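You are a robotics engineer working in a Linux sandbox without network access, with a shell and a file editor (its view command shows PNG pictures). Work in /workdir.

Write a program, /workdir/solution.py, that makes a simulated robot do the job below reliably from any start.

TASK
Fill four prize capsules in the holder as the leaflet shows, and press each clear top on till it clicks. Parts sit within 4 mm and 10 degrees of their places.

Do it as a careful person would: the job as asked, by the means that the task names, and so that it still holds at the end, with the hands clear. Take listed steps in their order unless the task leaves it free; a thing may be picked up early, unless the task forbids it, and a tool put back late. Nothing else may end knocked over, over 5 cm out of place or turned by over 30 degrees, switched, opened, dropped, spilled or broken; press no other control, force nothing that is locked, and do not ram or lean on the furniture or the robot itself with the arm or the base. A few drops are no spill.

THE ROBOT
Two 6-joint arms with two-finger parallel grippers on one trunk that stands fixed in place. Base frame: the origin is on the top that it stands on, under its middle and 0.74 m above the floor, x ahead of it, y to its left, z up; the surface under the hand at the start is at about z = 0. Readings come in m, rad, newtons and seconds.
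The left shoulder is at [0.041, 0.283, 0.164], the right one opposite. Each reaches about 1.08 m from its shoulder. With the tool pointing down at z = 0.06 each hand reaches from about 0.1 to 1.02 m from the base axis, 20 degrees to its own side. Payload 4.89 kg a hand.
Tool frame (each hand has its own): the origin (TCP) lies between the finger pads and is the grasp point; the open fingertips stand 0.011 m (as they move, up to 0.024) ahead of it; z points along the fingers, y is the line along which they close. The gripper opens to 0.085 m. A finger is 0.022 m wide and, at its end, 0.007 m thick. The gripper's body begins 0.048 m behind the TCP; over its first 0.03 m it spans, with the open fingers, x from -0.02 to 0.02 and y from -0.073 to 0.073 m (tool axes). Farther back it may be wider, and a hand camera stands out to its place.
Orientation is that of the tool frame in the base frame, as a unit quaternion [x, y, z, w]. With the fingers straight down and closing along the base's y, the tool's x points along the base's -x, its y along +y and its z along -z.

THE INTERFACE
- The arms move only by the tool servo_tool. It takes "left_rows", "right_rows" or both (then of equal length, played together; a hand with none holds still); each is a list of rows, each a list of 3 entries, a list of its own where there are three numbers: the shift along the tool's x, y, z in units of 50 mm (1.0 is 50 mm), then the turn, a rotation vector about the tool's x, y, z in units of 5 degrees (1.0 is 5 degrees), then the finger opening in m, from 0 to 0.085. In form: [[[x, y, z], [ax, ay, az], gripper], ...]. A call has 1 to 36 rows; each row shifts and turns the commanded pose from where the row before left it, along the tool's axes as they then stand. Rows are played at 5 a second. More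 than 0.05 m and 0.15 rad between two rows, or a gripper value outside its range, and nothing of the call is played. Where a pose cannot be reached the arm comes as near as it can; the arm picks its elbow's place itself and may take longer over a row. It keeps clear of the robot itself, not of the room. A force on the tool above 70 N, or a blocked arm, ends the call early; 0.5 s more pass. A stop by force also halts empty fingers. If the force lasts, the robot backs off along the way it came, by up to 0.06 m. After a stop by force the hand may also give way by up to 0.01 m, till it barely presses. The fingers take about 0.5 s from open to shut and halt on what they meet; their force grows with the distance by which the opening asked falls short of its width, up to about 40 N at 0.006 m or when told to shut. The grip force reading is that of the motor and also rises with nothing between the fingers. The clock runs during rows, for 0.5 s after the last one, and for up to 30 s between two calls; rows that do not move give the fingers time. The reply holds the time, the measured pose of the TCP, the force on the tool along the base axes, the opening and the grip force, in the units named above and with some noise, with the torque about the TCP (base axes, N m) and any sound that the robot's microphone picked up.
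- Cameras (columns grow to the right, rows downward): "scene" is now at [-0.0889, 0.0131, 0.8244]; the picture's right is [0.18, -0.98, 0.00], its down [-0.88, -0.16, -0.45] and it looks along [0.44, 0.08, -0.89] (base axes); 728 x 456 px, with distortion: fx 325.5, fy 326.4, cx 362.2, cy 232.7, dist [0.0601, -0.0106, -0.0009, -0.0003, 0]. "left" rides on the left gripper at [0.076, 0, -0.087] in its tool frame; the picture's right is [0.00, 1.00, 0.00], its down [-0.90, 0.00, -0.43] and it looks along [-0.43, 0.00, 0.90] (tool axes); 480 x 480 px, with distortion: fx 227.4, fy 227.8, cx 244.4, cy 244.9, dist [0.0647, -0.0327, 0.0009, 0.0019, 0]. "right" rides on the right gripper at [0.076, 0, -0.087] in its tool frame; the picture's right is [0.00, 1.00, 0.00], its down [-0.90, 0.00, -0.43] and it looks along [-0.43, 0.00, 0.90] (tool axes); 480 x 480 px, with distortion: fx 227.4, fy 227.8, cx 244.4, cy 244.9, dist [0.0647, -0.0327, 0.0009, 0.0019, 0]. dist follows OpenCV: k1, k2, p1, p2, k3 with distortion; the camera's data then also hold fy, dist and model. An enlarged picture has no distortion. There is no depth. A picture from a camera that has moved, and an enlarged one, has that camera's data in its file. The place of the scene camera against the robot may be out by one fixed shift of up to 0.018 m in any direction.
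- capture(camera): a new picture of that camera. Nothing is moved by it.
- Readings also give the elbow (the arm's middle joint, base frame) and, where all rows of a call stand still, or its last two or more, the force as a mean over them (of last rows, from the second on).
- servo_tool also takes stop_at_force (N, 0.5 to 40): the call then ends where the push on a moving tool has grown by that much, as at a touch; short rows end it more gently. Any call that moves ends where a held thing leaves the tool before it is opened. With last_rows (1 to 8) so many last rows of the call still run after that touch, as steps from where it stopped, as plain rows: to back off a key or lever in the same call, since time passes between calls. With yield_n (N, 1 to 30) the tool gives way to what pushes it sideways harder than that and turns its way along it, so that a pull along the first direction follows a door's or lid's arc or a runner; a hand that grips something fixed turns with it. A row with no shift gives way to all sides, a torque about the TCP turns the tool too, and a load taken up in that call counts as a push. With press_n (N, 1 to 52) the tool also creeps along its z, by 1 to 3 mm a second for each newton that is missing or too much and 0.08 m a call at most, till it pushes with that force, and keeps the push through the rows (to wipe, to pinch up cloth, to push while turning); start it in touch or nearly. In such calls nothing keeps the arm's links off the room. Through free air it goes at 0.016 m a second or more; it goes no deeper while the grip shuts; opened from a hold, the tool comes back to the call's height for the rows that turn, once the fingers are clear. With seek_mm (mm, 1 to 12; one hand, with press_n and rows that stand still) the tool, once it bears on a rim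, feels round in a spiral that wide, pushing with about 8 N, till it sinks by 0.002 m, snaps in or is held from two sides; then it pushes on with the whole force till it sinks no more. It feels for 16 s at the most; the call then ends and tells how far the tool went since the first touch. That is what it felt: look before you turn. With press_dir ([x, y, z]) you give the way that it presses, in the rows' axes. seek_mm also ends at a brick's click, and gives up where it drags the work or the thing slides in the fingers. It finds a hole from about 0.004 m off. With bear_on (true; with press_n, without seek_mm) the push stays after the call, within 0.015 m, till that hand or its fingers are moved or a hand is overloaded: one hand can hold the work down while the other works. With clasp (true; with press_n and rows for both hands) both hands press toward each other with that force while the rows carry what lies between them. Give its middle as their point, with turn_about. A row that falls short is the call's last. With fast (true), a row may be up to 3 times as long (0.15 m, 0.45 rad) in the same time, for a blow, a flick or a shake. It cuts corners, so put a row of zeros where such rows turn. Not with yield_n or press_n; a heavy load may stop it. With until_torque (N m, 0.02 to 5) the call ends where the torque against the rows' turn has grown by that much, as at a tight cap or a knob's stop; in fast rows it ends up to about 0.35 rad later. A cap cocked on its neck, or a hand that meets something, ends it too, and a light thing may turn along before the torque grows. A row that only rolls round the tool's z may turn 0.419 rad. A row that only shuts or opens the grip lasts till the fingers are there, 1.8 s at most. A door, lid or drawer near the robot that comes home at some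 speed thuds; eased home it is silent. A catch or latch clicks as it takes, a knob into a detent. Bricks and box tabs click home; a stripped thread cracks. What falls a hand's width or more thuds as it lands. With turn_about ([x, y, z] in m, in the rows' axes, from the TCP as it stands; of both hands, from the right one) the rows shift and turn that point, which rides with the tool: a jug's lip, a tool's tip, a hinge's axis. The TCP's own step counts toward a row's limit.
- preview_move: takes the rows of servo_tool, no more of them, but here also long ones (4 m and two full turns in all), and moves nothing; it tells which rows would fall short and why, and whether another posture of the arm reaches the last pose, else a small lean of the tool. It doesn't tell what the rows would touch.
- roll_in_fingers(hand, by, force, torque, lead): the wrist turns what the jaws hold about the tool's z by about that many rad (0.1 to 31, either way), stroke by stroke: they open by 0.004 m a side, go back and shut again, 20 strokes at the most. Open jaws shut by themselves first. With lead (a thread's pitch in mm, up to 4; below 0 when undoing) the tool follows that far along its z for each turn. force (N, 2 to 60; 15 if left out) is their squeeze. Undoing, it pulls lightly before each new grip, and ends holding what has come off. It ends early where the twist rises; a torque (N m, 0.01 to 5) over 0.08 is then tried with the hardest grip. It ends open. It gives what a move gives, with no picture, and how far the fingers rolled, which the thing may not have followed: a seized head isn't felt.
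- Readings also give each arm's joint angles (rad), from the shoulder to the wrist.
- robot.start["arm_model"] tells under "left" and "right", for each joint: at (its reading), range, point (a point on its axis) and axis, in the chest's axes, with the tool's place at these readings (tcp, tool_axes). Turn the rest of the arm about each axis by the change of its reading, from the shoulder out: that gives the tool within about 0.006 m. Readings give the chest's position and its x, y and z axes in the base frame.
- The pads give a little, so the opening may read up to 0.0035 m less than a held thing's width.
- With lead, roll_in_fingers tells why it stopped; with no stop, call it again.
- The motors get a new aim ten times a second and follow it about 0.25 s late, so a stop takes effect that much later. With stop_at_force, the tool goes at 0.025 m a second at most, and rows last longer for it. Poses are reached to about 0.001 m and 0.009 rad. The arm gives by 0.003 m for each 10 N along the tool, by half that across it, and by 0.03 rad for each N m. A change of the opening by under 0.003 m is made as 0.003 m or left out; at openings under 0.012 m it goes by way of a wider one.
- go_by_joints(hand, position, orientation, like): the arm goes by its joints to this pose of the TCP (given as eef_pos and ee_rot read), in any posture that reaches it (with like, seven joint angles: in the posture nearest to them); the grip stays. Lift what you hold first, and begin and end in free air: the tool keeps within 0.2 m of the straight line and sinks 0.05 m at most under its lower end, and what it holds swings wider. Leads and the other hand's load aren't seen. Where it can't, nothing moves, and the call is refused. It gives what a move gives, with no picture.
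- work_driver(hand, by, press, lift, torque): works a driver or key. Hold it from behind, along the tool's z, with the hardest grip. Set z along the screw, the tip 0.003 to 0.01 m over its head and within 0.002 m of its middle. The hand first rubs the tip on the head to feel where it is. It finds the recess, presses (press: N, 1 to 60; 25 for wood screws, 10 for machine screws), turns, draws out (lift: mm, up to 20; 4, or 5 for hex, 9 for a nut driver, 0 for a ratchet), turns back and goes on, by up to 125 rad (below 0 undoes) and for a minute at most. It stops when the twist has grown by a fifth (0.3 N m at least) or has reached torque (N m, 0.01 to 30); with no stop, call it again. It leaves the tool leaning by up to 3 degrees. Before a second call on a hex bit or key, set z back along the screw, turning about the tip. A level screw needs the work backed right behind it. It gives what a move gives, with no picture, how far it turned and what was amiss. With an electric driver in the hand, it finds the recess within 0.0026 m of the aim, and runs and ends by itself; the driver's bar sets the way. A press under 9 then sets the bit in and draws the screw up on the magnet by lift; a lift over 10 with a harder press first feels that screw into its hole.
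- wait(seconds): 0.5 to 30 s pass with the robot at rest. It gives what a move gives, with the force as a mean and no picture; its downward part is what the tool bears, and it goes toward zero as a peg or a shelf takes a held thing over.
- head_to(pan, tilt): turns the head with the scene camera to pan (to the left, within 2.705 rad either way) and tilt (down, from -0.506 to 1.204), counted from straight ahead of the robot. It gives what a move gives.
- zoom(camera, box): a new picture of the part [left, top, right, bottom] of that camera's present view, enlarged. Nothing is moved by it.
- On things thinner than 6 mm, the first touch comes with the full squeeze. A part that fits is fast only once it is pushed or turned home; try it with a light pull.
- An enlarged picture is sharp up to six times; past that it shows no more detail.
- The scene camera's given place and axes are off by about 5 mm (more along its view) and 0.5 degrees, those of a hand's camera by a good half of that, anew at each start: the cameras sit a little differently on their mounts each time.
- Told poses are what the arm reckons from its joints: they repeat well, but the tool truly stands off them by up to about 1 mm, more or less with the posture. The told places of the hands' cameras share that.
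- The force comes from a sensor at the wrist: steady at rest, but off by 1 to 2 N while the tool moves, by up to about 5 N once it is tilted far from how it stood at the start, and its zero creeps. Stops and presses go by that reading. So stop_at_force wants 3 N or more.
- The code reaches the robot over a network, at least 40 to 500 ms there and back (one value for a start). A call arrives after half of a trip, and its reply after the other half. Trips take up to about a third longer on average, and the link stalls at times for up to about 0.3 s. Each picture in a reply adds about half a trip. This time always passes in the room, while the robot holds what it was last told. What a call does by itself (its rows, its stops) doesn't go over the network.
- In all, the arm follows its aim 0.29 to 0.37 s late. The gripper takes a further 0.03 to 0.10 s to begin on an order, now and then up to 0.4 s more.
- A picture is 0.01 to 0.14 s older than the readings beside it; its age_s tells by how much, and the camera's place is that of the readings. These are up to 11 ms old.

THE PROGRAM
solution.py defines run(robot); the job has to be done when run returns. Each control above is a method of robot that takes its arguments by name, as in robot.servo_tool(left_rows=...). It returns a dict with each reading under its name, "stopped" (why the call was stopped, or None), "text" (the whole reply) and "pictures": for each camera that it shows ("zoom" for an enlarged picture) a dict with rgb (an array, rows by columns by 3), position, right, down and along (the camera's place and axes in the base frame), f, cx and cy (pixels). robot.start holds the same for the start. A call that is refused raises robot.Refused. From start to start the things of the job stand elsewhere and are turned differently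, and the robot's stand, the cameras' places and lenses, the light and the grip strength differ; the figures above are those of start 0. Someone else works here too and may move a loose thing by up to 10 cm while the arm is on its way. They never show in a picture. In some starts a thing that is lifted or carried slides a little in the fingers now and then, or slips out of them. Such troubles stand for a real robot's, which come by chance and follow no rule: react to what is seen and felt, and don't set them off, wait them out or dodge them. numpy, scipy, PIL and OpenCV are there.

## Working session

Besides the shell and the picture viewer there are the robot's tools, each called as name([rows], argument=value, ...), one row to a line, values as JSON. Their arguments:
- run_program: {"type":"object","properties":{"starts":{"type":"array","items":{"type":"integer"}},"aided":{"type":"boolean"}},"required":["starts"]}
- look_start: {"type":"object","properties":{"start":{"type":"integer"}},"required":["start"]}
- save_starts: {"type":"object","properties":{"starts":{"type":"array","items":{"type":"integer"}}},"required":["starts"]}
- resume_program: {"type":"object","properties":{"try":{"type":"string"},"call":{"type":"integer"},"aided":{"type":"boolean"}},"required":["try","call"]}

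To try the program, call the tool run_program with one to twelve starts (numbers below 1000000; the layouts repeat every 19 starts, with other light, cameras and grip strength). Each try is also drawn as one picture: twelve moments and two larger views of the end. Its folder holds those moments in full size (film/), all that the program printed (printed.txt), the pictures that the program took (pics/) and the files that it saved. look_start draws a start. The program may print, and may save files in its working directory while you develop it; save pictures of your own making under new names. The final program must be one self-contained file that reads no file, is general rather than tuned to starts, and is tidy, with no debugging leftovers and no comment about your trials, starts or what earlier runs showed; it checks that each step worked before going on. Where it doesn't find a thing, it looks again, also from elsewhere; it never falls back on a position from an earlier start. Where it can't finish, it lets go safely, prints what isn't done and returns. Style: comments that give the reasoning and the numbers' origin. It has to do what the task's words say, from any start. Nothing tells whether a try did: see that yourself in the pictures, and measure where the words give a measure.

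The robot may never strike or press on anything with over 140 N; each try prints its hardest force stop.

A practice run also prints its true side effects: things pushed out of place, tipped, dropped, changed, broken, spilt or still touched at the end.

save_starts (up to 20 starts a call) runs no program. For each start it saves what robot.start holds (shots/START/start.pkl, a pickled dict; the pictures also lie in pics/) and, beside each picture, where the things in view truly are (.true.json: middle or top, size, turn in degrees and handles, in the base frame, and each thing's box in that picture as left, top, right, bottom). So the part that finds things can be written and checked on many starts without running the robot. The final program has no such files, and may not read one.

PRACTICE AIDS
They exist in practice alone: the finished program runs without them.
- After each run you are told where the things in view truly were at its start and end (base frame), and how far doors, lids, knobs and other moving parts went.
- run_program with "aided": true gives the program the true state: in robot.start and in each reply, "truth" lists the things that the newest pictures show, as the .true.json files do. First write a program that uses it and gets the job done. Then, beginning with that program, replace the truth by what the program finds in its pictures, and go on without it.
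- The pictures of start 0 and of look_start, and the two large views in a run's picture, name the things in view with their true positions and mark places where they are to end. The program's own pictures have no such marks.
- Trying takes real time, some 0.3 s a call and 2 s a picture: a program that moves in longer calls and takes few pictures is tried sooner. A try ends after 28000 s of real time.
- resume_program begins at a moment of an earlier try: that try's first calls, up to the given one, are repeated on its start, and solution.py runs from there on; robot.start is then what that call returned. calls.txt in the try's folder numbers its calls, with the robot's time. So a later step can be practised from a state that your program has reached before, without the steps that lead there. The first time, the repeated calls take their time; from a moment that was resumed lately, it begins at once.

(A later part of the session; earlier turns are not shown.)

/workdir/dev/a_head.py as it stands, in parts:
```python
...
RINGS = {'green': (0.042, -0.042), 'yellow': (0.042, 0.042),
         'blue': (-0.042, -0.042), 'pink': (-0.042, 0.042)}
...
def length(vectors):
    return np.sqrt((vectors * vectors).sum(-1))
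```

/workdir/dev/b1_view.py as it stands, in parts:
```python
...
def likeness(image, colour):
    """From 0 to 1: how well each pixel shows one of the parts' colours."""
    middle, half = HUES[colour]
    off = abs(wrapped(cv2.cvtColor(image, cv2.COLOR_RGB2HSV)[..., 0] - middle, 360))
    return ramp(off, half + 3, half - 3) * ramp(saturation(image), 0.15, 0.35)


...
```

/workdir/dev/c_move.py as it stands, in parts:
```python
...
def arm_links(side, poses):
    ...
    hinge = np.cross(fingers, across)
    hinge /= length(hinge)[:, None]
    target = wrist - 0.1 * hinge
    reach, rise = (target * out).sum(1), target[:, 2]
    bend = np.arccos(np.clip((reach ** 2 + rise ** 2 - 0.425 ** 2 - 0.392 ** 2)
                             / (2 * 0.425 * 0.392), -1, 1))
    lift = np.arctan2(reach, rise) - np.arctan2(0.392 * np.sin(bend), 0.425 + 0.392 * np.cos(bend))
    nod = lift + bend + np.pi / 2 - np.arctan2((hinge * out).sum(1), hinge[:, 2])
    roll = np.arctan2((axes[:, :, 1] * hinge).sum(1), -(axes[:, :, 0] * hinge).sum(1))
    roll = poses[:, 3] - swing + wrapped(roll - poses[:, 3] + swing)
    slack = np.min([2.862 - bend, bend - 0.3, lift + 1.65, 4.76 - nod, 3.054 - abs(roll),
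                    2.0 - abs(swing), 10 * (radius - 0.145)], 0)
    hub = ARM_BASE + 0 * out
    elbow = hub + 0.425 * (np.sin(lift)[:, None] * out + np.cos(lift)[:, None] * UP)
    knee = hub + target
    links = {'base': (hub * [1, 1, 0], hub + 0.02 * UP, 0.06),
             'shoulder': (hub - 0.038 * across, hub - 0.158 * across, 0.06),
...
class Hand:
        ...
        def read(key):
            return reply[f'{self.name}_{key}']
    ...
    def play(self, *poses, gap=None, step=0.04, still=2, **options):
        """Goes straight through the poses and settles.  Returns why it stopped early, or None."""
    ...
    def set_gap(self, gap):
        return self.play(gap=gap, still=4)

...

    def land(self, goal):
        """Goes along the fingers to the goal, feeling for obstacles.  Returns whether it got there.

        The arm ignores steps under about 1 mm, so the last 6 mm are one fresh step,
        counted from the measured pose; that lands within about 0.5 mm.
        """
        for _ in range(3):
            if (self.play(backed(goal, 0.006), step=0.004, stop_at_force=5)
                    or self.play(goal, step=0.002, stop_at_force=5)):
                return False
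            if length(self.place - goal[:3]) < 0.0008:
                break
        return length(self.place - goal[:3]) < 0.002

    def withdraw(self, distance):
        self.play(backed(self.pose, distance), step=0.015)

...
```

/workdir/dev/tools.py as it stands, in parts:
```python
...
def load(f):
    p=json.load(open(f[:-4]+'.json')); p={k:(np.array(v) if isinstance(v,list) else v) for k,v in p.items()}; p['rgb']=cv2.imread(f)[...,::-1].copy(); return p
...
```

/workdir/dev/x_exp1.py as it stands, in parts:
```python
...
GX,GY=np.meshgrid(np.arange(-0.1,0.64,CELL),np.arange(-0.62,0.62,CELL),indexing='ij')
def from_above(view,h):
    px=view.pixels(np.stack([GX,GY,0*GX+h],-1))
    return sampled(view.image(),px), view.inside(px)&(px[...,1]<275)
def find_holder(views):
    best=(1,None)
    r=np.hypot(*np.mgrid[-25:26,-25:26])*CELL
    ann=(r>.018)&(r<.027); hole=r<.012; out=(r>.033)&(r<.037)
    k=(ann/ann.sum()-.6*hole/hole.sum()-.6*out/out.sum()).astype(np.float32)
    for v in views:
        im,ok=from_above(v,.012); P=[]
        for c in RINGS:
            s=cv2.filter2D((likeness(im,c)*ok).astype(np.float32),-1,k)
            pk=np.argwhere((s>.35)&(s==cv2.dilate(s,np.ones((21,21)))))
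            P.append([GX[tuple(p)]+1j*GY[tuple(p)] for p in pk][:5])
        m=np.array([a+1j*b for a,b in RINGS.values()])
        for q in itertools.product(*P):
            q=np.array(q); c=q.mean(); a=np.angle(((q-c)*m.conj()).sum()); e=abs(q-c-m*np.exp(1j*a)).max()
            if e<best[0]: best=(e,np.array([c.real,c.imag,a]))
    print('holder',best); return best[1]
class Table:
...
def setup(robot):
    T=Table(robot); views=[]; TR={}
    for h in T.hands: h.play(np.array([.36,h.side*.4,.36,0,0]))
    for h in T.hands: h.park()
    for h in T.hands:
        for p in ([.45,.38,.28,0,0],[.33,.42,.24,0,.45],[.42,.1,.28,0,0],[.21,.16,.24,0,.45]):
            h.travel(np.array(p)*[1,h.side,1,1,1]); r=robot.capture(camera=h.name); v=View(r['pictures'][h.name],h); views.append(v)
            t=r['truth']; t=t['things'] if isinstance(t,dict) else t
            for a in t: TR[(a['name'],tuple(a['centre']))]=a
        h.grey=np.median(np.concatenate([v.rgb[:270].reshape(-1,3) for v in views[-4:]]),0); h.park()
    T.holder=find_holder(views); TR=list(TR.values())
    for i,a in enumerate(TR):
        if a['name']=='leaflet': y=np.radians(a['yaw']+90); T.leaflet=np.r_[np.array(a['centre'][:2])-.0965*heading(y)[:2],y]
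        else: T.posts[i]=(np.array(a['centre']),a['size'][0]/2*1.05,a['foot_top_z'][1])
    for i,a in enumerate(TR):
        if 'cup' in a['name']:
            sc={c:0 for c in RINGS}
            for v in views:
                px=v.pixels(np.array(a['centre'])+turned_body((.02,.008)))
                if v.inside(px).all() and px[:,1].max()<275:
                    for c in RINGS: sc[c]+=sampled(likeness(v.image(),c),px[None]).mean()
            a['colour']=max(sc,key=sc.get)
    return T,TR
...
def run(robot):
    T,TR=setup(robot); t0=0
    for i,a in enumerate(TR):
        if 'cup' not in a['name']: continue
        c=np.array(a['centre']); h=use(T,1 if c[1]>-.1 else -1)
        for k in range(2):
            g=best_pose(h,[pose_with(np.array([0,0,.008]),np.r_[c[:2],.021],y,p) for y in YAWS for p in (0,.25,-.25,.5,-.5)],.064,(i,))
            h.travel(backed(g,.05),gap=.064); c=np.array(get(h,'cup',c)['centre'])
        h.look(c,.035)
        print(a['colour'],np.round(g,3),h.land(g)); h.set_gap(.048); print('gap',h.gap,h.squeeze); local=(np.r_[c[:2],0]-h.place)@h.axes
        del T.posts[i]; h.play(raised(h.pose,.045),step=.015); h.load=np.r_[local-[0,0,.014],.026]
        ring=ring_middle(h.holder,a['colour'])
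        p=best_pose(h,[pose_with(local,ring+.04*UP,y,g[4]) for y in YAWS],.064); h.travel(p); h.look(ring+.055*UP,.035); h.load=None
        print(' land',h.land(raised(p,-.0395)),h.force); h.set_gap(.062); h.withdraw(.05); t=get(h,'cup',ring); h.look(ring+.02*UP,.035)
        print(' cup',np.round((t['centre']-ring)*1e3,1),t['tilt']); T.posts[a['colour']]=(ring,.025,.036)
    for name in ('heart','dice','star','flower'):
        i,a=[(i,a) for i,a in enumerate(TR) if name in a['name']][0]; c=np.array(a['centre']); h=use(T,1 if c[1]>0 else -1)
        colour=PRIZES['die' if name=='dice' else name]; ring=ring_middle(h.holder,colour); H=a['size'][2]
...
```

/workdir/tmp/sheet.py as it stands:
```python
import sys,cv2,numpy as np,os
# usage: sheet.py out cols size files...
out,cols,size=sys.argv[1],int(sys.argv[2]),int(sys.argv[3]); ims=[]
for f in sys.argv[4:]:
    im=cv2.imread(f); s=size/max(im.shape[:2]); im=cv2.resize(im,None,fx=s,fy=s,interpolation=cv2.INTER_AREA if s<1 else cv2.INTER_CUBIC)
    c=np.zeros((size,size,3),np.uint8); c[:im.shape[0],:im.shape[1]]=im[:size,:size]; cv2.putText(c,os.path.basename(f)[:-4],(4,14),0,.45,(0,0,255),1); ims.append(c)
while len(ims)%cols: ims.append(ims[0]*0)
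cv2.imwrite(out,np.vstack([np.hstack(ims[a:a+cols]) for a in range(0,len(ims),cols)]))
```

run_program(starts=[19,23,30], aided=true)

```text
start 19: the program crashed; ended at 44 s after 22 calls; force stops 0; side effects: none; picture: runs/013_start19/film.png
truly, at the start (base frame, m): capsule cup middle [0.014, 0.16, 0.014], turned 38.0 degrees; dice prize middle [0.258, 0.254, 0.009], turned 103.0 degrees; capsule cup middle [0.251, 0.148, 0.014], turned -159.0 degrees; heart prize middle [0.346, -0.197, 0.008], turned 144.0 degrees; capsule cup middle [0.326, 0.294, 0.014], turned -175.0 degrees; flower prize middle [0.159, 0.264, 0.008], turned 149.0 degrees; capsule cup middle [0.368, 0.214, 0.014], turned -165.0 degrees; star prize middle [0.296, -0.173, 0.008], turned 168.0 degrees; capsule top middle [0.363, 0.094, 0.014], turned 176.0 degrees; capsule top middle [0.149, -0.266, 0.014], turned -32.0 degrees; capsule top middle [0.216, -0.165, 0.014], turned 127.0 degrees; capsule top middle [0.285, -0.274, 0.014], turned 176.0 degrees; leaflet middle [0.525, 0.01, 0.133], turned -91.0 degrees; twine reel middle [0.57, -0.48, 0.03], turned -100.0 degrees; twine reel middle [0.57, 0.48, 0.03], turned 180.0 degrees
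truly, at the end (base frame, m): capsule cup middle [0.014, 0.16, 0.014], turned 38.0 degrees; dice prize middle [0.258, 0.254, 0.009], turned 103.0 degrees; capsule cup middle [0.251, 0.148, 0.014], turned -159.0 degrees; heart prize middle [0.346, -0.197, 0.008], turned 144.0 degrees; capsule cup middle [0.326, 0.294, 0.014], turned -175.0 degrees; flower prize middle [0.159, 0.264, 0.008], turned 149.0 degrees; capsule cup middle [0.368, 0.214, 0.014], turned -165.0 degrees; star prize middle [0.296, -0.173, 0.008], turned 168.0 degrees; capsule top middle [0.363, 0.094, 0.014], turned 176.0 degrees; capsule top middle [0.149, -0.266, 0.014], turned -32.0 degrees; capsule top middle [0.216, -0.165, 0.014], turned 127.0 degrees; capsule top middle [0.285, -0.274, 0.014], turned 176.0 degrees; case cover middle [0.342, 0.688, 0.058], turned -90.0 degrees; twine reel middle [0.56, 0.59, 0.03], turned -140.0 degrees; twine reel middle [0.57, -0.48, 0.03], turned -100.0 degrees; twine reel middle [0.57, 0.48, 0.03], turned 180.0 degrees
holder (1, None)
Traceback (most recent call last):
  File "solution.py", line 570, in run
    c=np.array(a['centre']); h=use(T,1 if c[1]>-.1 else -1)
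                               ~~~^^^^^^^^^^^^^^^^^^^^^^^^^
  File "solution.py", line 561, in use
    if h.holder is None: calibrate(T,h)
                         ~~~~~~~~~^^^^^
  File "solution.py", line 552, in calibrate
    vs=[]; mid=np.r_[T.holder[:2],.01]
                     ~~~~~~~~^^^^
TypeError: 'NoneType' object is not subscriptable

start 23: the program crashed; ended at 184 s after 110 calls; force stops 0; side effects: none; picture: runs/013_start23/film.png
truly, at the start (base frame, m): capsule cup middle [0.183, 0.156, 0.014], turned -159.0 degrees; dice prize middle [0.421, -0.012, 0.009], turned 134.0 degrees; capsule cup middle [0.297, 0.431, 0.014], turned 140.0 degrees; heart prize middle [0.1, -0.168, 0.008], turned -133.0 degrees; capsule cup middle [0.186, 0.029, 0.014], turned 117.0 degrees; flower prize middle [0.399, 0.117, 0.008], turned 49.0 degrees; capsule cup middle [0.237, 0.304, 0.014], turned 70.0 degrees; star prize middle [0.395, 0.055, 0.008], turned -27.0 degrees; capsule top middle [0.351, -0.234, 0.014], turned 142.0 degrees; capsule top middle [0.216, -0.187, 0.014], turned -23.0 degrees; capsule top middle [0.397, -0.107, 0.014], turned 122.0 degrees; capsule top middle [0.191, -0.075, 0.014], turned 153.0 degrees; leaflet middle [0.57, 0.105, 0.133], turned -86.0 degrees; twine reel middle [0.62, -0.38, 0.03], turned -100.0 degrees; twine reel middle [0.62, 0.58, 0.03], turned 180.0 degrees; twine reel middle [0.61, 0.69, 0.03], turned -140.0 degrees
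truly, at the end (base frame, m): capsule cup middle [0.248, 0.142, 0.022], turned -159.0 degrees; dice prize middle [0.421, -0.012, 0.009], turned 134.0 degrees; capsule cup middle [0.248, 0.058, 0.022], turned 141.0 degrees; heart prize middle [0.1, -0.168, 0.008], turned -133.0 degrees; capsule cup middle [0.331, 0.142, 0.022], turned 116.0 degrees; flower prize middle [0.399, 0.117, 0.008], turned 49.0 degrees; capsule cup middle [0.332, 0.058, 0.022], turned 67.0 degrees; star prize middle [0.395, 0.055, 0.008], turned -27.0 degrees; capsule top middle [0.351, -0.234, 0.014], turned 142.0 degrees; capsule top middle [0.216, -0.187, 0.014], turned -23.0 degrees; capsule top middle [0.397, -0.107, 0.014], turned 122.0 degrees; capsule top middle [0.191, -0.075, 0.014], turned 153.0 degrees; leaflet middle [0.57, 0.105, 0.133], turned -86.0 degrees; case cover middle [0.392, 0.788, 0.058], turned -90.0 degrees; drip board middle [0.251, 0.81, 0.003], turned -90.0 degrees; twine reel middle [0.62, 0.58, 0.03], turned 180.0 degrees
holder (np.float64(1.52001376894558e-15), array([0.2885, 0.097 , 0.    ]))
left cal 4 [0.2891 0.1001 0.0092] [ 1.4  0.1 -1.3 -2.   4.3 -7. ] 0.92
pink [0.183 0.156 0.029 0.    0.   ] True
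gap 0.0496 18.0
 land True [ 1.6 -0.5  1.2]
 cup [ 1.3  0.3 14. ] 0
blue [0.299 0.431 0.029 0.    0.25 ] True
gap 0.0496 30.9
 land False [-0.4 -1.   1.4]
 cup [ 0.5  0.3 14. ] 0
yellow [0.186 0.029 0.029 0.524 0.   ] True
gap 0.0496 16.8
 land True [ 0.2 -0.7  0.8]
 cup [ 0.3 -0.5 14. ] 0
green [ 0.239  0.303  0.029 -0.349  0.25 ] True
gap 0.0496 17.0
 land False [ 0.4 -0.6  1.7]
 cup [ 0.5 -0.5 14. ] 0
Traceback (most recent call last):
  File "solution.py", line 582, in run
    i,a=[(i,a) for i,a in enumerate(TR) if name in a['name']][0]; c=np.array(a['centre']); h=use(T,1 if c[1]>0 else -1)
                                                                                             ~~~^^^^^^^^^^^^^^^^^^^^^^^
  File "solution.py", line 561, in use
    if h.holder is None: calibrate(T,h)
                         ~~~~~~~~~^^^^^
  File "solution.py", line 557, in calibrate
    h.travel(c[ok.argmax()],gap=.085); vs.append(h.look(mid,.088))
    ~~~~~~~~^^^^^^^^^^^^^^^^^^^^^^^^^
  File "solution.py", line 442, in travel
    raise Trouble(f'the {self.name} hand did not arrive ({stopped or "out of reach"})')
<run_path>.Trouble: the right hand did not arrive (out of reach)

start 30: the program crashed; ended at 186 s after 112 calls; force stops 0; side effects: none; picture: runs/013_start30/film.png
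truly, at the start (base frame, m): capsule cup middle [0.307, 0.253, 0.014], turned -103.0 degrees; dice prize middle [0.423, 0.107, 0.009], turned -139.0 degrees; capsule cup middle [0.213, 0.374, 0.014], turned -99.0 degrees; heart prize middle [0.43, 0.0, 0.008], turned -42.0 degrees; capsule cup middle [0.413, 0.388, 0.014], turned 30.0 degrees; flower prize middle [0.406, 0.258, 0.008], turned 28.0 degrees; capsule cup middle [0.398, 0.167, 0.014], turned 2.0 degrees; capsule top middle [0.344, -0.178, 0.014], turned -138.0 degrees; capsule top middle [0.507, -0.101, 0.014], turned 80.0 degrees; capsule top middle [0.086, 0.078, 0.014], turned -80.0 degrees; capsule top middle [0.281, -0.058, 0.014], turned 84.0 degrees; leaflet middle [0.577, 0.189, 0.133], turned -92.0 degrees; twine reel middle [0.62, 0.58, 0.03], turned 180.0 degrees; twine reel middle [0.62, -0.38, 0.03], turned -100.0 degrees; twine reel middle [0.61, 0.69, 0.03], turned -140.0 degrees
truly, at the end (base frame, m): capsule cup middle [0.247, 0.142, 0.022], turned -120.0 degrees; dice prize middle [0.423, 0.107, 0.009], turned -139.0 degrees; capsule cup middle [0.248, 0.058, 0.022], turned -99.0 degrees; heart prize middle [0.43, 0.0, 0.008], turned -42.0 degrees; capsule cup middle [0.331, 0.141, 0.022], turned 29.0 degrees; flower prize middle [0.406, 0.258, 0.008], turned 28.0 degrees; capsule cup middle [0.332, 0.057, 0.022], turned 3.0 degrees; capsule top middle [0.344, -0.178, 0.014], turned -138.0 degrees; capsule top middle [0.507, -0.101, 0.014], turned 80.0 degrees; capsule top middle [0.086, 0.078, 0.014], turned -80.0 degrees; capsule top middle [0.281, -0.058, 0.014], turned 84.0 degrees; case cover middle [0.392, 0.788, 0.058], turned -90.0 degrees; leaflet middle [0.577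, 0.189, 0.133], turned -92.0 degrees; twine reel middle [0.62, 0.58, 0.03], turned 180.0 degrees; twine reel middle [0.61, 0.69, 0.03], turned -140.0 degrees
holder (np.float64(0.000749999999999966), array([0.28775, 0.1015 , 0.     ]))
left cal 4 [0.2894 0.0988 0.0126] [ -1.7   1.7  -2.1  -4.2   0.9 -11. ] 0.92
pink [0.307 0.253 0.029 1.222 0.   ] True
gap 0.0496 2.3
 land True [0.3 0.1 0.4]
 cup [ 0.1  1.7 14. ] 0
blue [ 0.216  0.372  0.028 -0.524  0.5  ] True
gap 0.0496 17.8
 land False [ 0.  -1.5  1.5]
 cup [ 0.   1.7 14. ] 0
yellow [ 0.413  0.388  0.029 -0.524  0.   ] True
gap 0.0496 4.0
 land True [ 0.  -0.1  0.8]
 cup [ 0.1 -0.4 14. ] 0
green [ 0.443  0.208  0.029 -0.175  0.   ] True
gap 0.0493 1.6
 land True [ 0.1 -0.8  1.1]
 cup [ 0.  -0.4 14. ] 0
Traceback (most recent call last):
  File "solution.py", line 582, in run
    i,a=[(i,a) for i,a in enumerate(TR) if name in a['name']][0]; c=np.array(a['centre']); h=use(T,1 if c[1]>0 else -1)
                                                                                             ~~~^^^^^^^^^^^^^^^^^^^^^^^
  File "solution.py", line 561, in use
    if h.holder is None: calibrate(T,h)
                         ~~~~~~~~~^^^^^
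  File "solution.py", line 557, in calibrate
    h.travel(c[ok.argmax()],gap=.085); vs.append(h.look(mid,.088))
    ~~~~~~~~^^^^^^^^^^^^^^^^^^^^^^^^^
  File "solution.py", line 442, in travel
    raise Trouble(f'the {self.name} hand did not arrive ({stopped or "out of reach"})')
<run_path>.Trouble: the right hand did not arrive (out of reach)
```

```bash
cd /workdir; ls runs/013_start19/pics runs/013_start23/pics | tr '\n' ' '; tail -5 runs/013_start23/calls.txt; python tmp/sheet.py tmp/a.png 4 480 $(ls runs/013_start19/pics/0*_left.png | tail -4) $(ls runs/013_start19/pics/0*_right.png | tail -4)
```

```text
runs/013_start19/pics: 000_left.json 000_left.png 000_right.json 000_right.png 000_scene.json 000_scene.png 008_left.json 008_left.png 011_left.json 011_left.png 013_left.json 013_left.png 016_left.json 016_left.png 020_right.json 020_right.png 022_right.json 022_right.png 025_right.json 025_right.png 027_right.json 027_right.png  runs/013_start23/pics: 000_left.json 000_left.png 000_right.json 000_right.png 000_scene.json 000_scene.png 007_left.json 007_left.png 010_left.json 010_left.png 012_left.json 012_left.png 015_left.json 015_left.png 019_right.json 019_right.png 021_right.json 021_right.png 024_right.json 024_right.png 026_right.json 026_right.png 031_zoom.json 031_zoom.png 033_zoom.json 033_zoom.png 036_zoom.json 036_zoom.png 038_zoom.json 038_zoom.png 041_left.json 041_left.png 043_left.json 043_left.png 044_zoom.json 044_zoom.png 052_zoom.json 052_zoom.png 058_left.json 058_left.png 059_zoom.json 059_zoom.png 062_left.json 062_left.png 064_left.json 064_left.png 065_zoom.json 065_zoom.png 074_zoom.json 074_zoom.png 080_left.json 080_left.png 081_zoom.json 081_zoom.png 083_left.json 083_left.png 086_left.json 086_left.png 087_zoom.json 087_zoom.png 094_zoom.json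 094_zoom.png 105_left.json 105_left.png 106_zoom.json 106_zoom.png 108_left.json 108_left.png 111_left.json 111_left.png 112_zoom.json 112_zoom.png 119_zoom.json 119_zoom.png 125_left.json 125_left.png 126_zoom.json 126_zoom.png 130_zoom.json 130_zoom.png 132_zoom.json 132_zoom.png 134_zoom.json 134_zoom.png 106 176.3 s servo_tool
107 176.4 s zoom
108 179.9 s servo_tool
109 180.0 s zoom
110 184.4 s servo_tool
```

View /workdir/tmp/a.png

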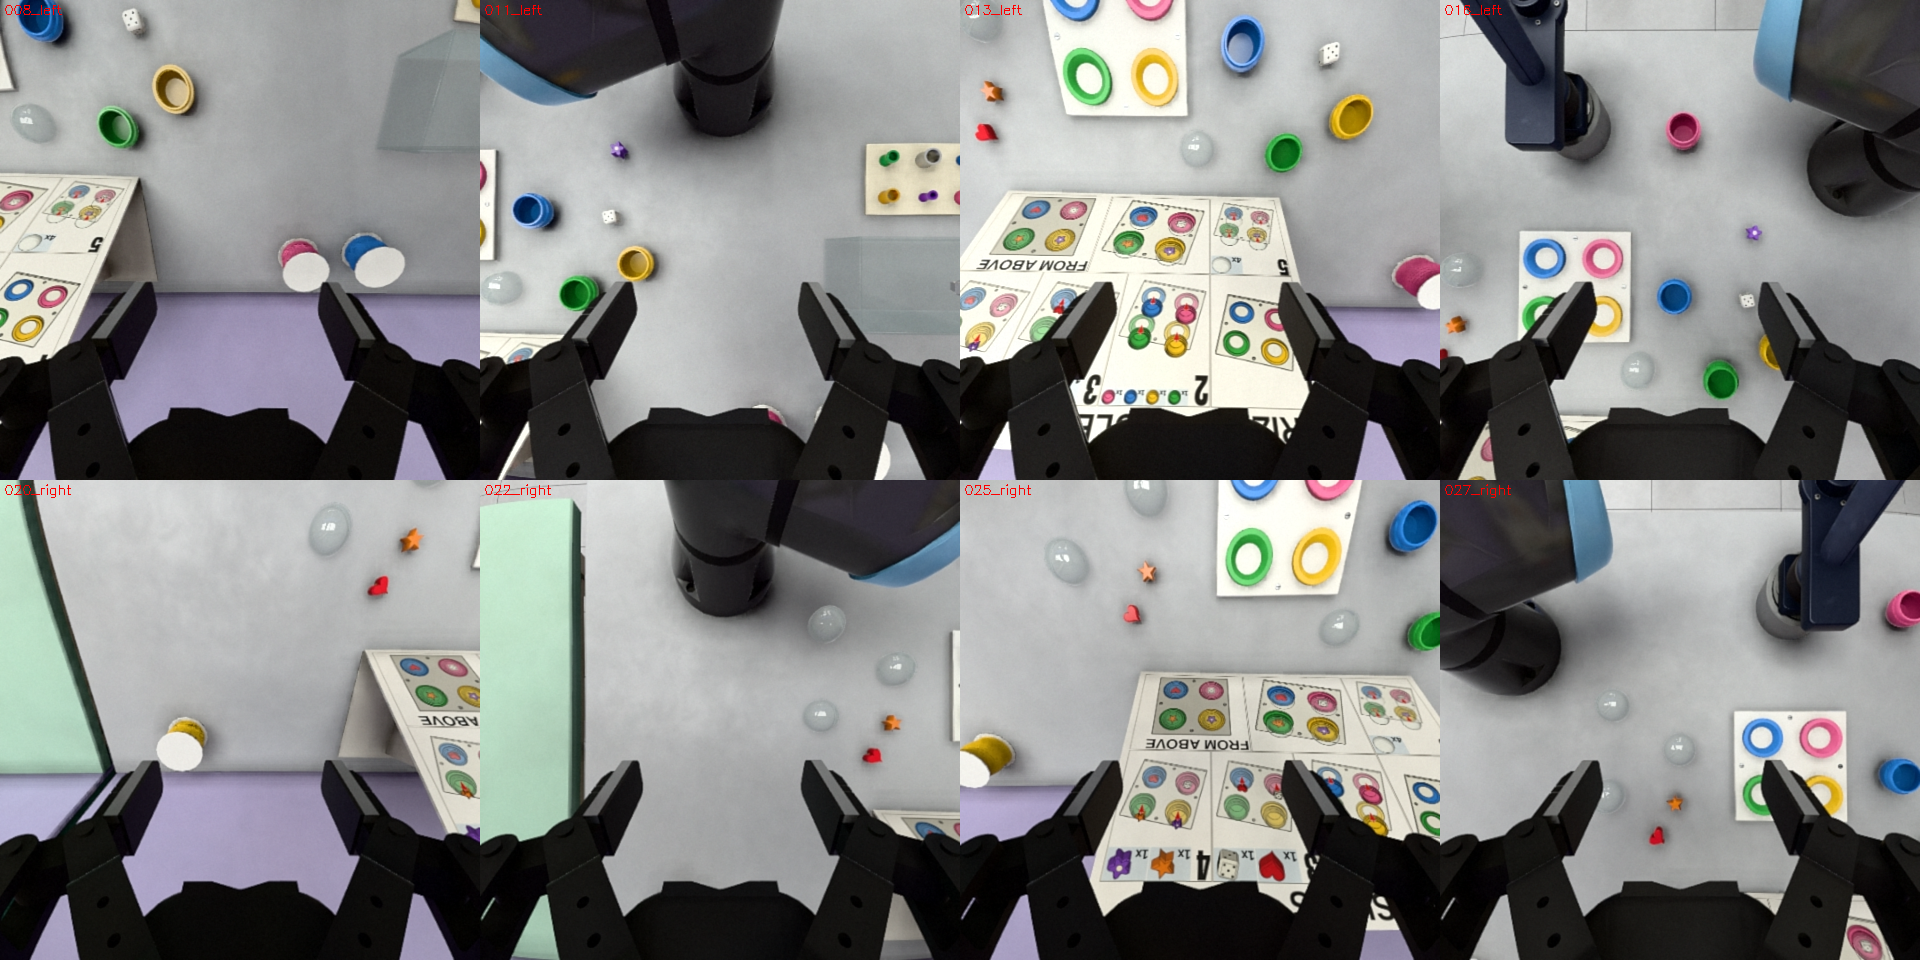

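```bash
cd /workdir; cat > solution.py <<'E'
def run(robot):
    print(robot.start['text'][:1200])
E
python - <<'E'
import pickle
s=pickle.load(open('shots/4/start.pkl','rb')); m=s['arm_model']['right']; print(m['range'],m['axis'])
E
cat runs/013_start23/pics/134_zoom.json
```

```text
[[-2.96706, 2.96706], [-1.65806, 1.95477], [0.0, 0.0], [0.03491, 2.86234], [-1.15192, 4.76475], [-2.96706, 2.96706], [-3.05433, 3.05433]] [[0.0, 0.0, 1.0], [-0.2899, 0.9571, 0.0], [0.0, 0.0, 0.0], [-0.2899, 0.9571, 0.0], [0.2899, -0.9571, 0.0], [-0.9571, -0.2899, -0.0028], [0.0026, 0.0013, -1.0]]
{"position": [0.2915, 0.0932, 0.1992], "right": [0.715, 0.6991, 0.0008], "down": [0.6787, -0.6943, 0.2394], "along": [0.168, -0.1705, -0.9709], "f": 497.0, "cx": 240.4, "cy": 377.2, "age_s": 0.117}
```

resume_program(try="013_start23", call=110, aided=true)

```text
start 23: the program ran to its end; ended at 184 s after 0 calls; force stops 0; side effects: none; picture: runs/014_start23/film.png
truly, at the start (base frame, m): capsule cup middle [0.183, 0.156, 0.014], turned -159.0 degrees; dice prize middle [0.421, -0.012, 0.009], turned 134.0 degrees; capsule cup middle [0.297, 0.431, 0.014], turned 140.0 degrees; heart prize middle [0.1, -0.168, 0.008], turned -133.0 degrees; capsule cup middle [0.186, 0.029, 0.014], turned 117.0 degrees; flower prize middle [0.399, 0.117, 0.008], turned 49.0 degrees; capsule cup middle [0.237, 0.304, 0.014], turned 70.0 degrees; star prize middle [0.395, 0.055, 0.008], turned -27.0 degrees; capsule top middle [0.351, -0.234, 0.014], turned 142.0 degrees; capsule top middle [0.216, -0.187, 0.014], turned -23.0 degrees; capsule top middle [0.397, -0.107, 0.014], turned 122.0 degrees; capsule top middle [0.191, -0.075, 0.014], turned 153.0 degrees; leaflet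 middle [0.57, 0.105, 0.133], turned -86.0 degrees; twine reel middle [0.62, -0.38, 0.03], turned -100.0 degrees; twine reel middle [0.62, 0.58, 0.03], turned 180.0 degrees; twine reel middle [0.61, 0.69, 0.03], turned -140.0 degrees
truly, at the end (base frame, m): capsule cup middle [0.248, 0.142, 0.022], turned -159.0 degrees; dice prize middle [0.421, -0.012, 0.009], turned 134.0 degrees; capsule cup middle [0.248, 0.058, 0.022], turned 141.0 degrees; heart prize middle [0.1, -0.168, 0.008], turned -133.0 degrees; capsule cup middle [0.331, 0.142, 0.022], turned 116.0 degrees; flower prize middle [0.399, 0.117, 0.008], turned 49.0 degrees; capsule cup middle [0.332, 0.058, 0.022], turned 67.0 degrees; star prize middle [0.395, 0.055, 0.008], turned -27.0 degrees; capsule top middle [0.351, -0.234, 0.014], turned 142.0 degrees; capsule top middle [0.216, -0.187, 0.014], turned -23.0 degrees; capsule top middle [0.397, -0.107, 0.014], turned 122.0 degrees; capsule top middle [0.191, -0.075, 0.014], turned 153.0 degrees; leaflet middle [0.57, 0.105, 0.133], turned -86.0 degrees; case cover middle [0.392, 0.788, 0.058], turned -90.0 degrees; drip board middle [0.251, 0.81, 0.003], turned -90.0 degrees; twine reel middle [0.62, 0.58, 0.03], turned 180.0 degrees
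time_s: 184.4
left_eef_pos: [0.2996, 0.6003, 0.3298]
left_ee_rot: [0.0, 1.0, 0.0, 0.0]
left_force: [0.2, -0.6, 0.1]
left_moment: [0.11, 0.01, 0.0]
left_finger_gap: 0.0619
left_grip_force: 0.1
left_joint angles: [-1.108, -0.546, 0.0, 2.004, 1.456, 1.571, -1.107]
left_elbow: [-0.032, 0.2189, 0.5269]
right_eef_pos: [0.2816, -0.0011, 0.1307]
right_ee_rot: [0.905, 0.426, 0.001, -0.002]
right_force: [-0.5, 0.4, -0.1]
right_moment: [-0.06, -0.08, -0.01]
right_finger_gap: 0.0853
right_grip_force: 0.1
right_joint angles: [0.796, 0.063, 0.0, 2.091, 2.155, 1.567, 3.058]
right_elbow: [0.0731, -0.396, 0.588]
right hand out of reach, approached as far as the arm can: row 18 (row 18: joint 6 at its end (1 is at the shoulder); short by 0.001 m and 0.105 rad)
right joints allow a turn about the tool's z of: [0.0, -6.109]
chest position: [-0.0001, 0.0001, 0.1639]
chest axes: [[1.0, 0.0, 0.0], [0.0, 1.0, 0.0], [0.0, 0.0, 1.0]]
head pan, tilt: [0.415, 1.103]
```

```bash
cd /workdir/dev && python - <<'E'
s=open('c_move.py').read()
s=s.replace("roll = np.arctan2((axes[:, :, 1] * hinge).sum(1), -(axes[:, :, 0] * hinge).sum(1))","roll = np.arctan2(-(axes[:, :, 1] * hinge).sum(1), -(axes[:, :, 0] * hinge).sum(1))")
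old=s[s.index("    def land(self, goal):"):s.index("    def withdraw(")]
new='''    def land(self, goal):
        """Goes straight to the goal, feeling for obstacles.  Returns whether it got there.

        The arm ignores steps under about 1 mm, so the last 6 mm are one fresh step,
        counted from the measured pose; that lands within about 0.5 mm.
        """
        back = self.place - goal[:3]
        short = np.r_[goal[:3] + 0.006 * back / length(back), goal[3:]]
        for _ in range(3):
            if self.play(short, step=0.004, stop_at_force=5) or self.play(goal, step=0.002, stop_at_force=5):
                break
            if length(self.place - goal[:3]) < 0.0008:
                break
        return length(self.place - goal[:3]) < 0.002

'''
open('c_move.py','w').write(s.replace(old,new))
s=open('x_exp1.py').read()
old=s[s.index("    for v in views:\n        im,ok=from_above(v,.012); P=[]"):s.index("    print('holder',best)")]
new='''    P={c:[] for c in RINGS}
    for v in views:
        im,ok=from_above(v,.012)
        for c in RINGS:
            s=cv2.filter2D((likeness(im,c)*ok).astype(np.float32),-1,k)
            pk=np.argwhere((s>.45)&(s==cv2.dilate(s,np.ones((21,21)))))
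            P[c]+=[(s[tuple(p)],GX[tuple(p)]+1j*GY[tuple(p)]) for p in pk]
    P=[[q for _,q in sorted(P[c],key=lambda a:-a[0])[:6]] for c in RINGS]
    m=np.array([a+1j*b for a,b in RINGS.values()])
    for q in itertools.product(*P):
        q=np.array(q); c=q.mean(); a=np.angle(((q-c)*m.conj()).sum()); e=abs(q-c-m*np.exp(1j*a)).max()
        if e<best[0]: best=(e,np.array([c.real,c.imag,a]))
'''
s=s.replace(old,new)
s=s.replace("([.45,.38,.28,0,0],[.33,.42,.24,0,.45],[.42,.1,.28,0,0],[.21,.16,.24,0,.45])","([.3,.4,.24,0,.45],[.47,.38,.27,0,.2],[.44,.1,.27,0,.2],[.24,.14,.24,0,.45])")
s=s.replace("h.set_gap(.048)","h.set_gap(.047)")
open('x_exp1.py','w').write(s)
E
cat a_head.py b1_view.py c_move.py x_exp1.py > ../solution.py
```

```text
(no output)
```

run_program(starts=[19,23,30,36], aided=true)

```text
start 19: the program crashed; ended at 87 s after 40 calls; force stops 0; side effects: none; picture: runs/015_start19/film.png
truly, at the start (base frame, m): capsule cup middle [0.014, 0.16, 0.014], turned 38.0 degrees; dice prize middle [0.258, 0.254, 0.009], turned 103.0 degrees; capsule cup middle [0.251, 0.148, 0.014], turned -159.0 degrees; heart prize middle [0.346, -0.197, 0.008], turned 144.0 degrees; capsule cup middle [0.326, 0.294, 0.014], turned -175.0 degrees; flower prize middle [0.159, 0.264, 0.008], turned 149.0 degrees; capsule cup middle [0.368, 0.214, 0.014], turned -165.0 degrees; star prize middle [0.296, -0.173, 0.008], turned 168.0 degrees; capsule top middle [0.363, 0.094, 0.014], turned 176.0 degrees; capsule top middle [0.149, -0.266, 0.014], turned -32.0 degrees; capsule top middle [0.216, -0.165, 0.014], turned 127.0 degrees; capsule top middle [0.285, -0.274, 0.014], turned 176.0 degrees; leaflet middle [0.525, 0.01, 0.133],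 turned -91.0 degrees; twine reel middle [0.57, -0.48, 0.03], turned -100.0 degrees; twine reel middle [0.57, 0.48, 0.03], turned 180.0 degrees
truly, at the end (base frame, m): capsule cup middle [0.197, 0.19, 0.014], turned -82.0 degrees; dice prize middle [0.258, 0.254, 0.009], turned 103.0 degrees; capsule cup middle [0.251, 0.148, 0.014], turned -159.0 degrees; heart prize middle [0.346, -0.197, 0.008], turned 144.0 degrees; flower prize middle [0.159, 0.264, 0.008], turned 149.0 degrees; capsule cup middle [0.368, 0.214, 0.014], turned -165.0 degrees; star prize middle [0.296, -0.173, 0.008], turned 168.0 degrees; capsule top middle [0.363, 0.094, 0.014], turned 176.0 degrees; capsule top middle [0.149, -0.266, 0.014], turned -32.0 degrees; capsule top middle [0.216, -0.165, 0.014], turned 127.0 degrees; capsule top middle [0.285, -0.274, 0.014], turned 176.0 degrees; leaflet middle [0.525, 0.01, 0.133], turned -91.0 degrees; twine reel middle [0.57, -0.48, 0.03], turned -100.0 degrees
holder (np.float64(9.469425267577813e-06), array([ 0.23825   , -0.00425   ,  0.01785525]))
left cal 4 [ 2.406e-01 -2.000e-04  6.210e-02] [  2.4  -0.2   2.2  -1.6  22.4 -57.4] 0.89
pink [ 0.013  0.158  0.029  1.047 -0.25 ] True
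gap 0.0496 18.3
Traceback (most recent call last):
  File "solution.py", line 581, in run
    p=best_pose(h,[pose_with(local,ring+.04*UP,y,g[4]) for y in YAWS],.064); h.travel(p); h.look(ring+.055*UP,.035); h.load=None
                                                                             ~~~~~~~~^^^
  File "solution.py", line 442, in travel
    raise Trouble(f'the {self.name} hand did not arrive ({stopped or "out of reach"})')
<run_path>.Trouble: the left hand did not arrive (stopped in row 13 (left hand): the held thing left the tool; the commanded pose is now the measured one)

start 23: the program crashed; ended at 304 s after 191 calls; force stops 0; side effects: none; picture: runs/015_start23/film.png
truly, at the start (base frame, m): capsule cup middle [0.183, 0.156, 0.014], turned -159.0 degrees; dice prize middle [0.421, -0.012, 0.009], turned 134.0 degrees; capsule cup middle [0.297, 0.431, 0.014], turned 140.0 degrees; heart prize middle [0.1, -0.168, 0.008], turned -133.0 degrees; capsule cup middle [0.186, 0.029, 0.014], turned 117.0 degrees; flower prize middle [0.399, 0.117, 0.008], turned 49.0 degrees; capsule cup middle [0.237, 0.304, 0.014], turned 70.0 degrees; star prize middle [0.395, 0.055, 0.008], turned -27.0 degrees; capsule top middle [0.351, -0.234, 0.014], turned 142.0 degrees; capsule top middle [0.216, -0.187, 0.014], turned -23.0 degrees; capsule top middle [0.397, -0.107, 0.014], turned 122.0 degrees; capsule top middle [0.191, -0.075, 0.014], turned 153.0 degrees; leaflet middle [0.57, 0.105, 0.133], turned -86.0 degrees; twine reel middle [0.62, -0.38, 0.03], turned -100.0 degrees; twine reel middle [0.62, 0.58, 0.03], turned 180.0 degrees; twine reel middle [0.61, 0.69, 0.03], turned -140.0 degrees
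truly, at the end (base frame, m): capsule cup middle [0.248, 0.142, 0.022], turned -159.0 degrees; dice prize middle [0.248, 0.145, 0.021], turned -93.0 degrees; capsule cup middle [0.248, 0.058, 0.022], turned 138.0 degrees; heart prize middle [0.247, 0.057, 0.02], turned -80.0 degrees; capsule cup middle [0.331, 0.142, 0.022], turned 116.0 degrees; flower prize middle [0.399, 0.117, 0.008], turned 50.0 degrees; capsule cup middle [0.332, 0.058, 0.022], turned 69.0 degrees; star prize middle [0.407, 0.096, 0.008], turned 61.0 degrees; capsule top middle [0.351, -0.234, 0.014], turned 142.0 degrees; capsule top middle [0.216, -0.187, 0.014], turned -23.0 degrees; capsule top middle [0.397, -0.107, 0.014], turned 122.0 degrees; capsule top middle [0.191, -0.075, 0.014], turned 153.0 degrees; leaflet middle [0.57, 0.105, 0.133], turned -86.0 degrees; large flower middle [0.19, -0.89, 0.018], turned -39.0 degrees; large flower middle [0.11, -0.85, 0.018], turned -90.0 degrees
holder (np.float64(1.5209004437195386e-15), array([0.29 , 0.097, 0.   ]))
left cal 4 [ 0.2891  0.1    -0.0007] [ 1.5 -0.3 -1.4 -3.3  1.   2.1] 0.9
pink [0.183 0.156 0.029 0.175 0.   ] True
gap 0.049 17.4
 land True [ 0.1 -0.8  0.6]
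 cup [ 0.9 -0.1 14. ] 0
blue [0.351 0.398 0.029 0.175 0.   ] True
gap 0.0496 16.9
 land True [0.3 0.  0.5]
 cup [ 1.  -0.1 14. ] 0
yellow [0.186 0.029 0.029 0.524 0.   ] True
gap 0.0496 17.1
 land True [ 0.  -0.9  0.5]
 cup [-0.1 -0.  14. ] 0
green [ 0.239  0.303  0.029 -0.349  0.25 ] True
gap 0.0496 17.4
 land True [1.5 0.4 1.8]
 cup [ 1. -0. 14.] 0
right cal 4 [ 0.2889  0.0992 -0.0014] [-1.2  7.8  3.4 47.9  2.1  1.5] 0.41
heart gap 0.0211 17.5
  land True [-0.1  0.1  0.8] 0.0211
    heart off [ 3.2 -0.2] yaw 20.1 tilt 0 [0.012, 0.027]
    touch True 0.0256 [-0.1  0.1  0.9] 0.9
    drag [-3.2  0.2] -20 went [-3.4 -0.3  0.1] [0.  0.3 0.5]
    heart off [ 2.2 -0.2] yaw 15.1 tilt 0 [0.012, 0.027]
    touch True 0.0257 [-0.5  0.4  1. ] 0.3
    drag [-0.5  2.7] 2 went [-0.1  3.5 -0.2] [-0.1 -0.3  0.2]
    heart off [ 2.2 -0.2] yaw 15.1 tilt 0 [0.012, 0.027]
    touch True 0.0254 [-0.1  0.3  0.9] 0.7
    drag [-2.2  0.2] -15 went [-2.5  0.   0.2] [0.1 0.4 0.5]
    heart off [ 0.2 -0.2] yaw 10.1 tilt 0 [0.012, 0.027]
dice gap 0.018 18.3
  land True [0.1 0.3 0.4] 0.018
    dice off [1.  3.8] yaw -2.9 tilt 0 [0.012, 0.03]
star gap 0.0221 18.3
Traceback (most recent call last):
  File "solution.py", line 603, in run
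    p=pose_with(local,np.r_[ring[:2],.0375-(H-.006)],g[3]+tt); h.travel(raised(p,.018)); h.look(np.r_[ring[:2],.052],.025); h.load=None
                                                               ~~~~~~~~^^^^^^^^^^^^^^^^
  File "solution.py", line 442, in travel
    raise Trouble(f'the {self.name} hand did not arrive ({stopped or "out of reach"})')
<run_path>.Trouble: the left hand did not arrive (stopped in row 4 (left hand): the held thing left the tool; the commanded pose is now the measured one)

start 30: the program ran to its end; ended at 369 s after 235 calls; force stops 0; side effects: none; picture: runs/015_start30/film.png
truly, at the start (base frame, m): capsule cup middle [0.307, 0.253, 0.014], turned -103.0 degrees; dice prize middle [0.423, 0.107, 0.009], turned -139.0 degrees; capsule cup middle [0.213, 0.374, 0.014], turned -99.0 degrees; heart prize middle [0.43, 0.0, 0.008], turned -42.0 degrees; capsule cup middle [0.413, 0.388, 0.014], turned 30.0 degrees; flower prize middle [0.406, 0.258, 0.008], turned 28.0 degrees; capsule cup middle [0.398, 0.167, 0.014], turned 2.0 degrees; capsule top middle [0.344, -0.178, 0.014], turned -138.0 degrees; capsule top middle [0.507, -0.101, 0.014], turned 80.0 degrees; capsule top middle [0.086, 0.078, 0.014], turned -80.0 degrees; capsule top middle [0.281, -0.058, 0.014], turned 84.0 degrees; leaflet middle [0.577, 0.189, 0.133], turned -92.0 degrees; twine reel middle [0.62, 0.58, 0.03], turned 180.0 degrees; twine reel middle [0.62, -0.38, 0.03], turned -100.0 degrees; twine reel middle [0.61, 0.69, 0.03], turned -140.0 degrees
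truly, at the end (base frame, m): capsule cup middle [0.248, 0.142, 0.022], turned -104.0 degrees; dice prize middle [0.248, 0.14, 0.021], turned -89.0 degrees; capsule cup middle [0.248, 0.058, 0.022], turned -123.0 degrees; heart prize middle [0.359, -0.07, 0.008], turned -43.0 degrees; capsule cup middle [0.331, 0.141, 0.022], turned 30.0 degrees; flower prize middle [0.332, 0.141, 0.02], turned -90.0 degrees; capsule cup middle [0.332, 0.057, 0.022], turned 1.0 degrees; capsule top middle [0.344, -0.178, 0.014], turned -138.0 degrees; capsule top middle [0.507, -0.101, 0.014], turned 80.0 degrees; capsule top middle [0.086, 0.078, 0.014], turned -80.0 degrees; capsule top middle [0.281, -0.058, 0.014], turned 84.0 degrees; case cover middle [0.392, 0.788, 0.058], turned -90.0 degrees; large flower middle [0.19, -0.89, 0.018], turned -39.0 degrees; twine reel middle [0.62, 0.58, 0.03], turned 180.0 degrees; large flower middle [0.11, -0.85, 0.018], turned -90.0 degrees; twine reel middle [0.61, 0.69, 0.03], turned -140.0 degrees
holder (np.float64(0.0007500000000014925), array([0.287  , 0.10075, 0.     ]))
left cal 4 [0.2894 0.0988 0.0047] [-1.6  1.7 -2.2 -4.2 -1.7 -3.5] 0.92
pink [0.307 0.253 0.029 1.92  0.   ] True
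gap 0.0486 18.1
 land True [1.  1.6 4. ]
 cup [ 0.8  1.4 14. ] 0
blue [ 0.215  0.371  0.028  2.269 -0.5  ] True
gap 0.0496 17.3
 land False [-0.4  0.   0.9]
 cup [ 0.4  1.4 14. ] 0
yellow [0.413 0.388 0.029 1.92  0.   ] True
gap 0.0486 16.9
 land True [ 0.4 -0.6  1.5]
 cup [-0.2 -0.  14. ] 0
green [0.398 0.167 0.029 0.524 0.   ] True
gap 0.0496 17.5
 land True [-0.3 -0.2  0.5]
 cup [ 0.4 -0.  14. ] 0
right cal 4 [ 2.903e-01  9.920e-02 -1.000e-04] [ 1.3  8.5  0.2 43.4  1.7  0.2] 0.45
heart gap 0.0166 0.0
  land True [-0.2 -0.6  0.4] 0.0166
    heart off [ 110.7 -127.2] yaw 47.0 tilt 0 [0.0, 0.015]
    touch False 0.0239 [-0.5 -0.8  0.4] 1.2
    drag [-2.6  3. ] -47 went [-1.   0.8  0. ] [-0.7  0.   0.5]
    heart off [ 110.7 -127.2] yaw 47.0 tilt 0 [0.0, 0.015]
    touch False 0.0245 [-0.4 -0.1  0.5] 0.7
    drag [-2.6  3.1] -30 went [-2.1  3.4 -0.2] [-0.2 -0.4  0.4]
    heart off [ 110.7 -127.2] yaw 47.0 tilt 0 [0.0, 0.015]
    touch False 0.0242 [-0.6 -0.3  0.3] 0.1
    drag [-2.6  3. ] -47 went [-0.7  1.  -0.4] [-0.3 -0.2  0.4]
    heart off [ 110.7 -127.2] yaw 47.0 tilt 0 [0.0, 0.015]
dice gap 0.0179 17.5
  land True [ 0.1 -0.3  1. ] 0.0179
    dice off [ 0.8 -0.6] yaw 0.7 tilt 0 [0.012, 0.03]
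star no grip
flower gap 0.0208 18.1
  land True [ 0.2 -0.4  0.9] 0.0208
    flower off [ 5.8 -0. ] yaw -3.3 tilt 0 [0.012, 0.027]
    touch True 0.0261 [ 0.3 -0.7  1.3] 0.7
    drag [-4.  0.] 3 went [-4.3  0.1  0.2] [ 0.3 -0.6  0.5]
    flower off [1.8 1. ] yaw -0.3 tilt 0 [0.012, 0.027]
    touch True 0.0261 [ 0.3 -0.6  1.4] 1.4
    drag [-0.2  1.6] 17 went [-0.3  1.5  0. ] [-0.3 -0.8  0.9]
    flower off [0.8 3. ] yaw 16.7 tilt 0 [0.012, 0.027]
    touch False 0.026 [0.  0.2 3.9] 1.3
    drag [-0.8 -3. ] -17 went [ 0.2 -3.3  0. ] [0.6 0.9 6.6]
    flower off [ 0.8 -0. ] yaw -0.3 tilt 0 [0.012, 0.027]

start 36: the program crashed; ended at 123 s after 74 calls; force stops 0; side effects: none; picture: runs/015_start36/film.png
truly, at the start (base frame, m): capsule cup middle [0.149, 0.22, 0.014], turned -150.0 degrees; dice prize middle [0.407, 0.319, 0.009], turned 14.0 degrees; capsule cup middle [0.285, 0.215, 0.014], turned 95.0 degrees; heart prize middle [0.215, -0.036, 0.008], turned -130.0 degrees; capsule cup middle [0.369, 0.22, 0.014], turned 156.0 degrees; flower prize middle [0.422, 0.125, 0.008], turned -23.0 degrees; star prize middle [0.389, -0.063, 0.008], turned 77.0 degrees; capsule top middle [0.092, -0.019, 0.014], turned -21.0 degrees; capsule top middle [0.114, -0.131, 0.014], turned 37.0 degrees; capsule top middle [0.321, -0.021, 0.014], turned 179.0 degrees; capsule top middle [0.404, -0.164, 0.014], turned -154.0 degrees; leaflet middle [0.582, 0.084, 0.133], turned -90.0 degrees; twine reel middle [0.62, 0.58, 0.03], turned 180.0 degrees; twine reel middle [0.61, 0.69, 0.03], turned -140.0 degrees; case cover middle [0.392, 0.788, 0.058], turned -90.0 degrees
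truly, at the end (base frame, m): capsule cup middle [0.248, 0.142, 0.022], turned -154.0 degrees; capsule cup middle [0.248, 0.058, 0.022], turned 95.0 degrees; heart prize middle [0.215, -0.036, 0.008], turned -130.0 degrees; capsule cup middle [0.385, 0.284, 0.014], turned -178.0 degrees; flower prize middle [0.422, 0.125, 0.008], turned -23.0 degrees; capsule cup middle [0.194, 0.334, 0.014], turned 45.0 degrees; star prize middle [0.389, -0.063, 0.008], turned 77.0 degrees; capsule top middle [0.092, -0.019, 0.014], turned -21.0 degrees; capsule top middle [0.114, -0.131, 0.014], turned 37.0 degrees; capsule top middle [0.321, -0.021, 0.014], turned 179.0 degrees; capsule top middle [0.404, -0.164, 0.014], turned -154.0 degrees; leaflet middle [0.582, 0.084, 0.133], turned -90.0 degrees; large flower middle [0.19, -0.89, 0.018], turned -39.0 degrees; large flower middle [0.11, -0.85, 0.018], turned -90.0 degrees
holder (np.float64(0.0007499999999999937), array([0.28925, 0.0955 , 0.     ]))
left cal 4 [0.2893 0.0988 0.0009] [ 1.1 -0.6 -3.  -5.   3.8 -0.2] 0.92
pink [ 0.15   0.218  0.029  1.92  -0.25 ] True
gap 0.0488 20.0
 land False [0.9 0.9 1.2]
 cup [ 0.7  1.2 14. ] 0
blue [0.285 0.215 0.029 1.92  0.   ] True
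gap 0.0492 20.0
 land True [ 1.2 -0.5  0.4]
 cup [ 0.7  1.2 14. ] 0
yellow [0.369 0.22  0.029 1.92  0.   ] True
gap 0.0496 20.4
Traceback (most recent call last):
  File "solution.py", line 581, in run
    p=best_pose(h,[pose_with(local,ring+.04*UP,y,g[4]) for y in YAWS],.064); h.travel(p); h.look(ring+.055*UP,.035); h.load=None
                                                                             ~~~~~~~~^^^
  File "solution.py", line 442, in travel
    raise Trouble(f'the {self.name} hand did not arrive ({stopped or "out of reach"})')
<run_path>.Trouble: the left hand did not arrive (stopped in row 6 (left hand): the held thing left the tool; the commanded pose is now the measured one)
```

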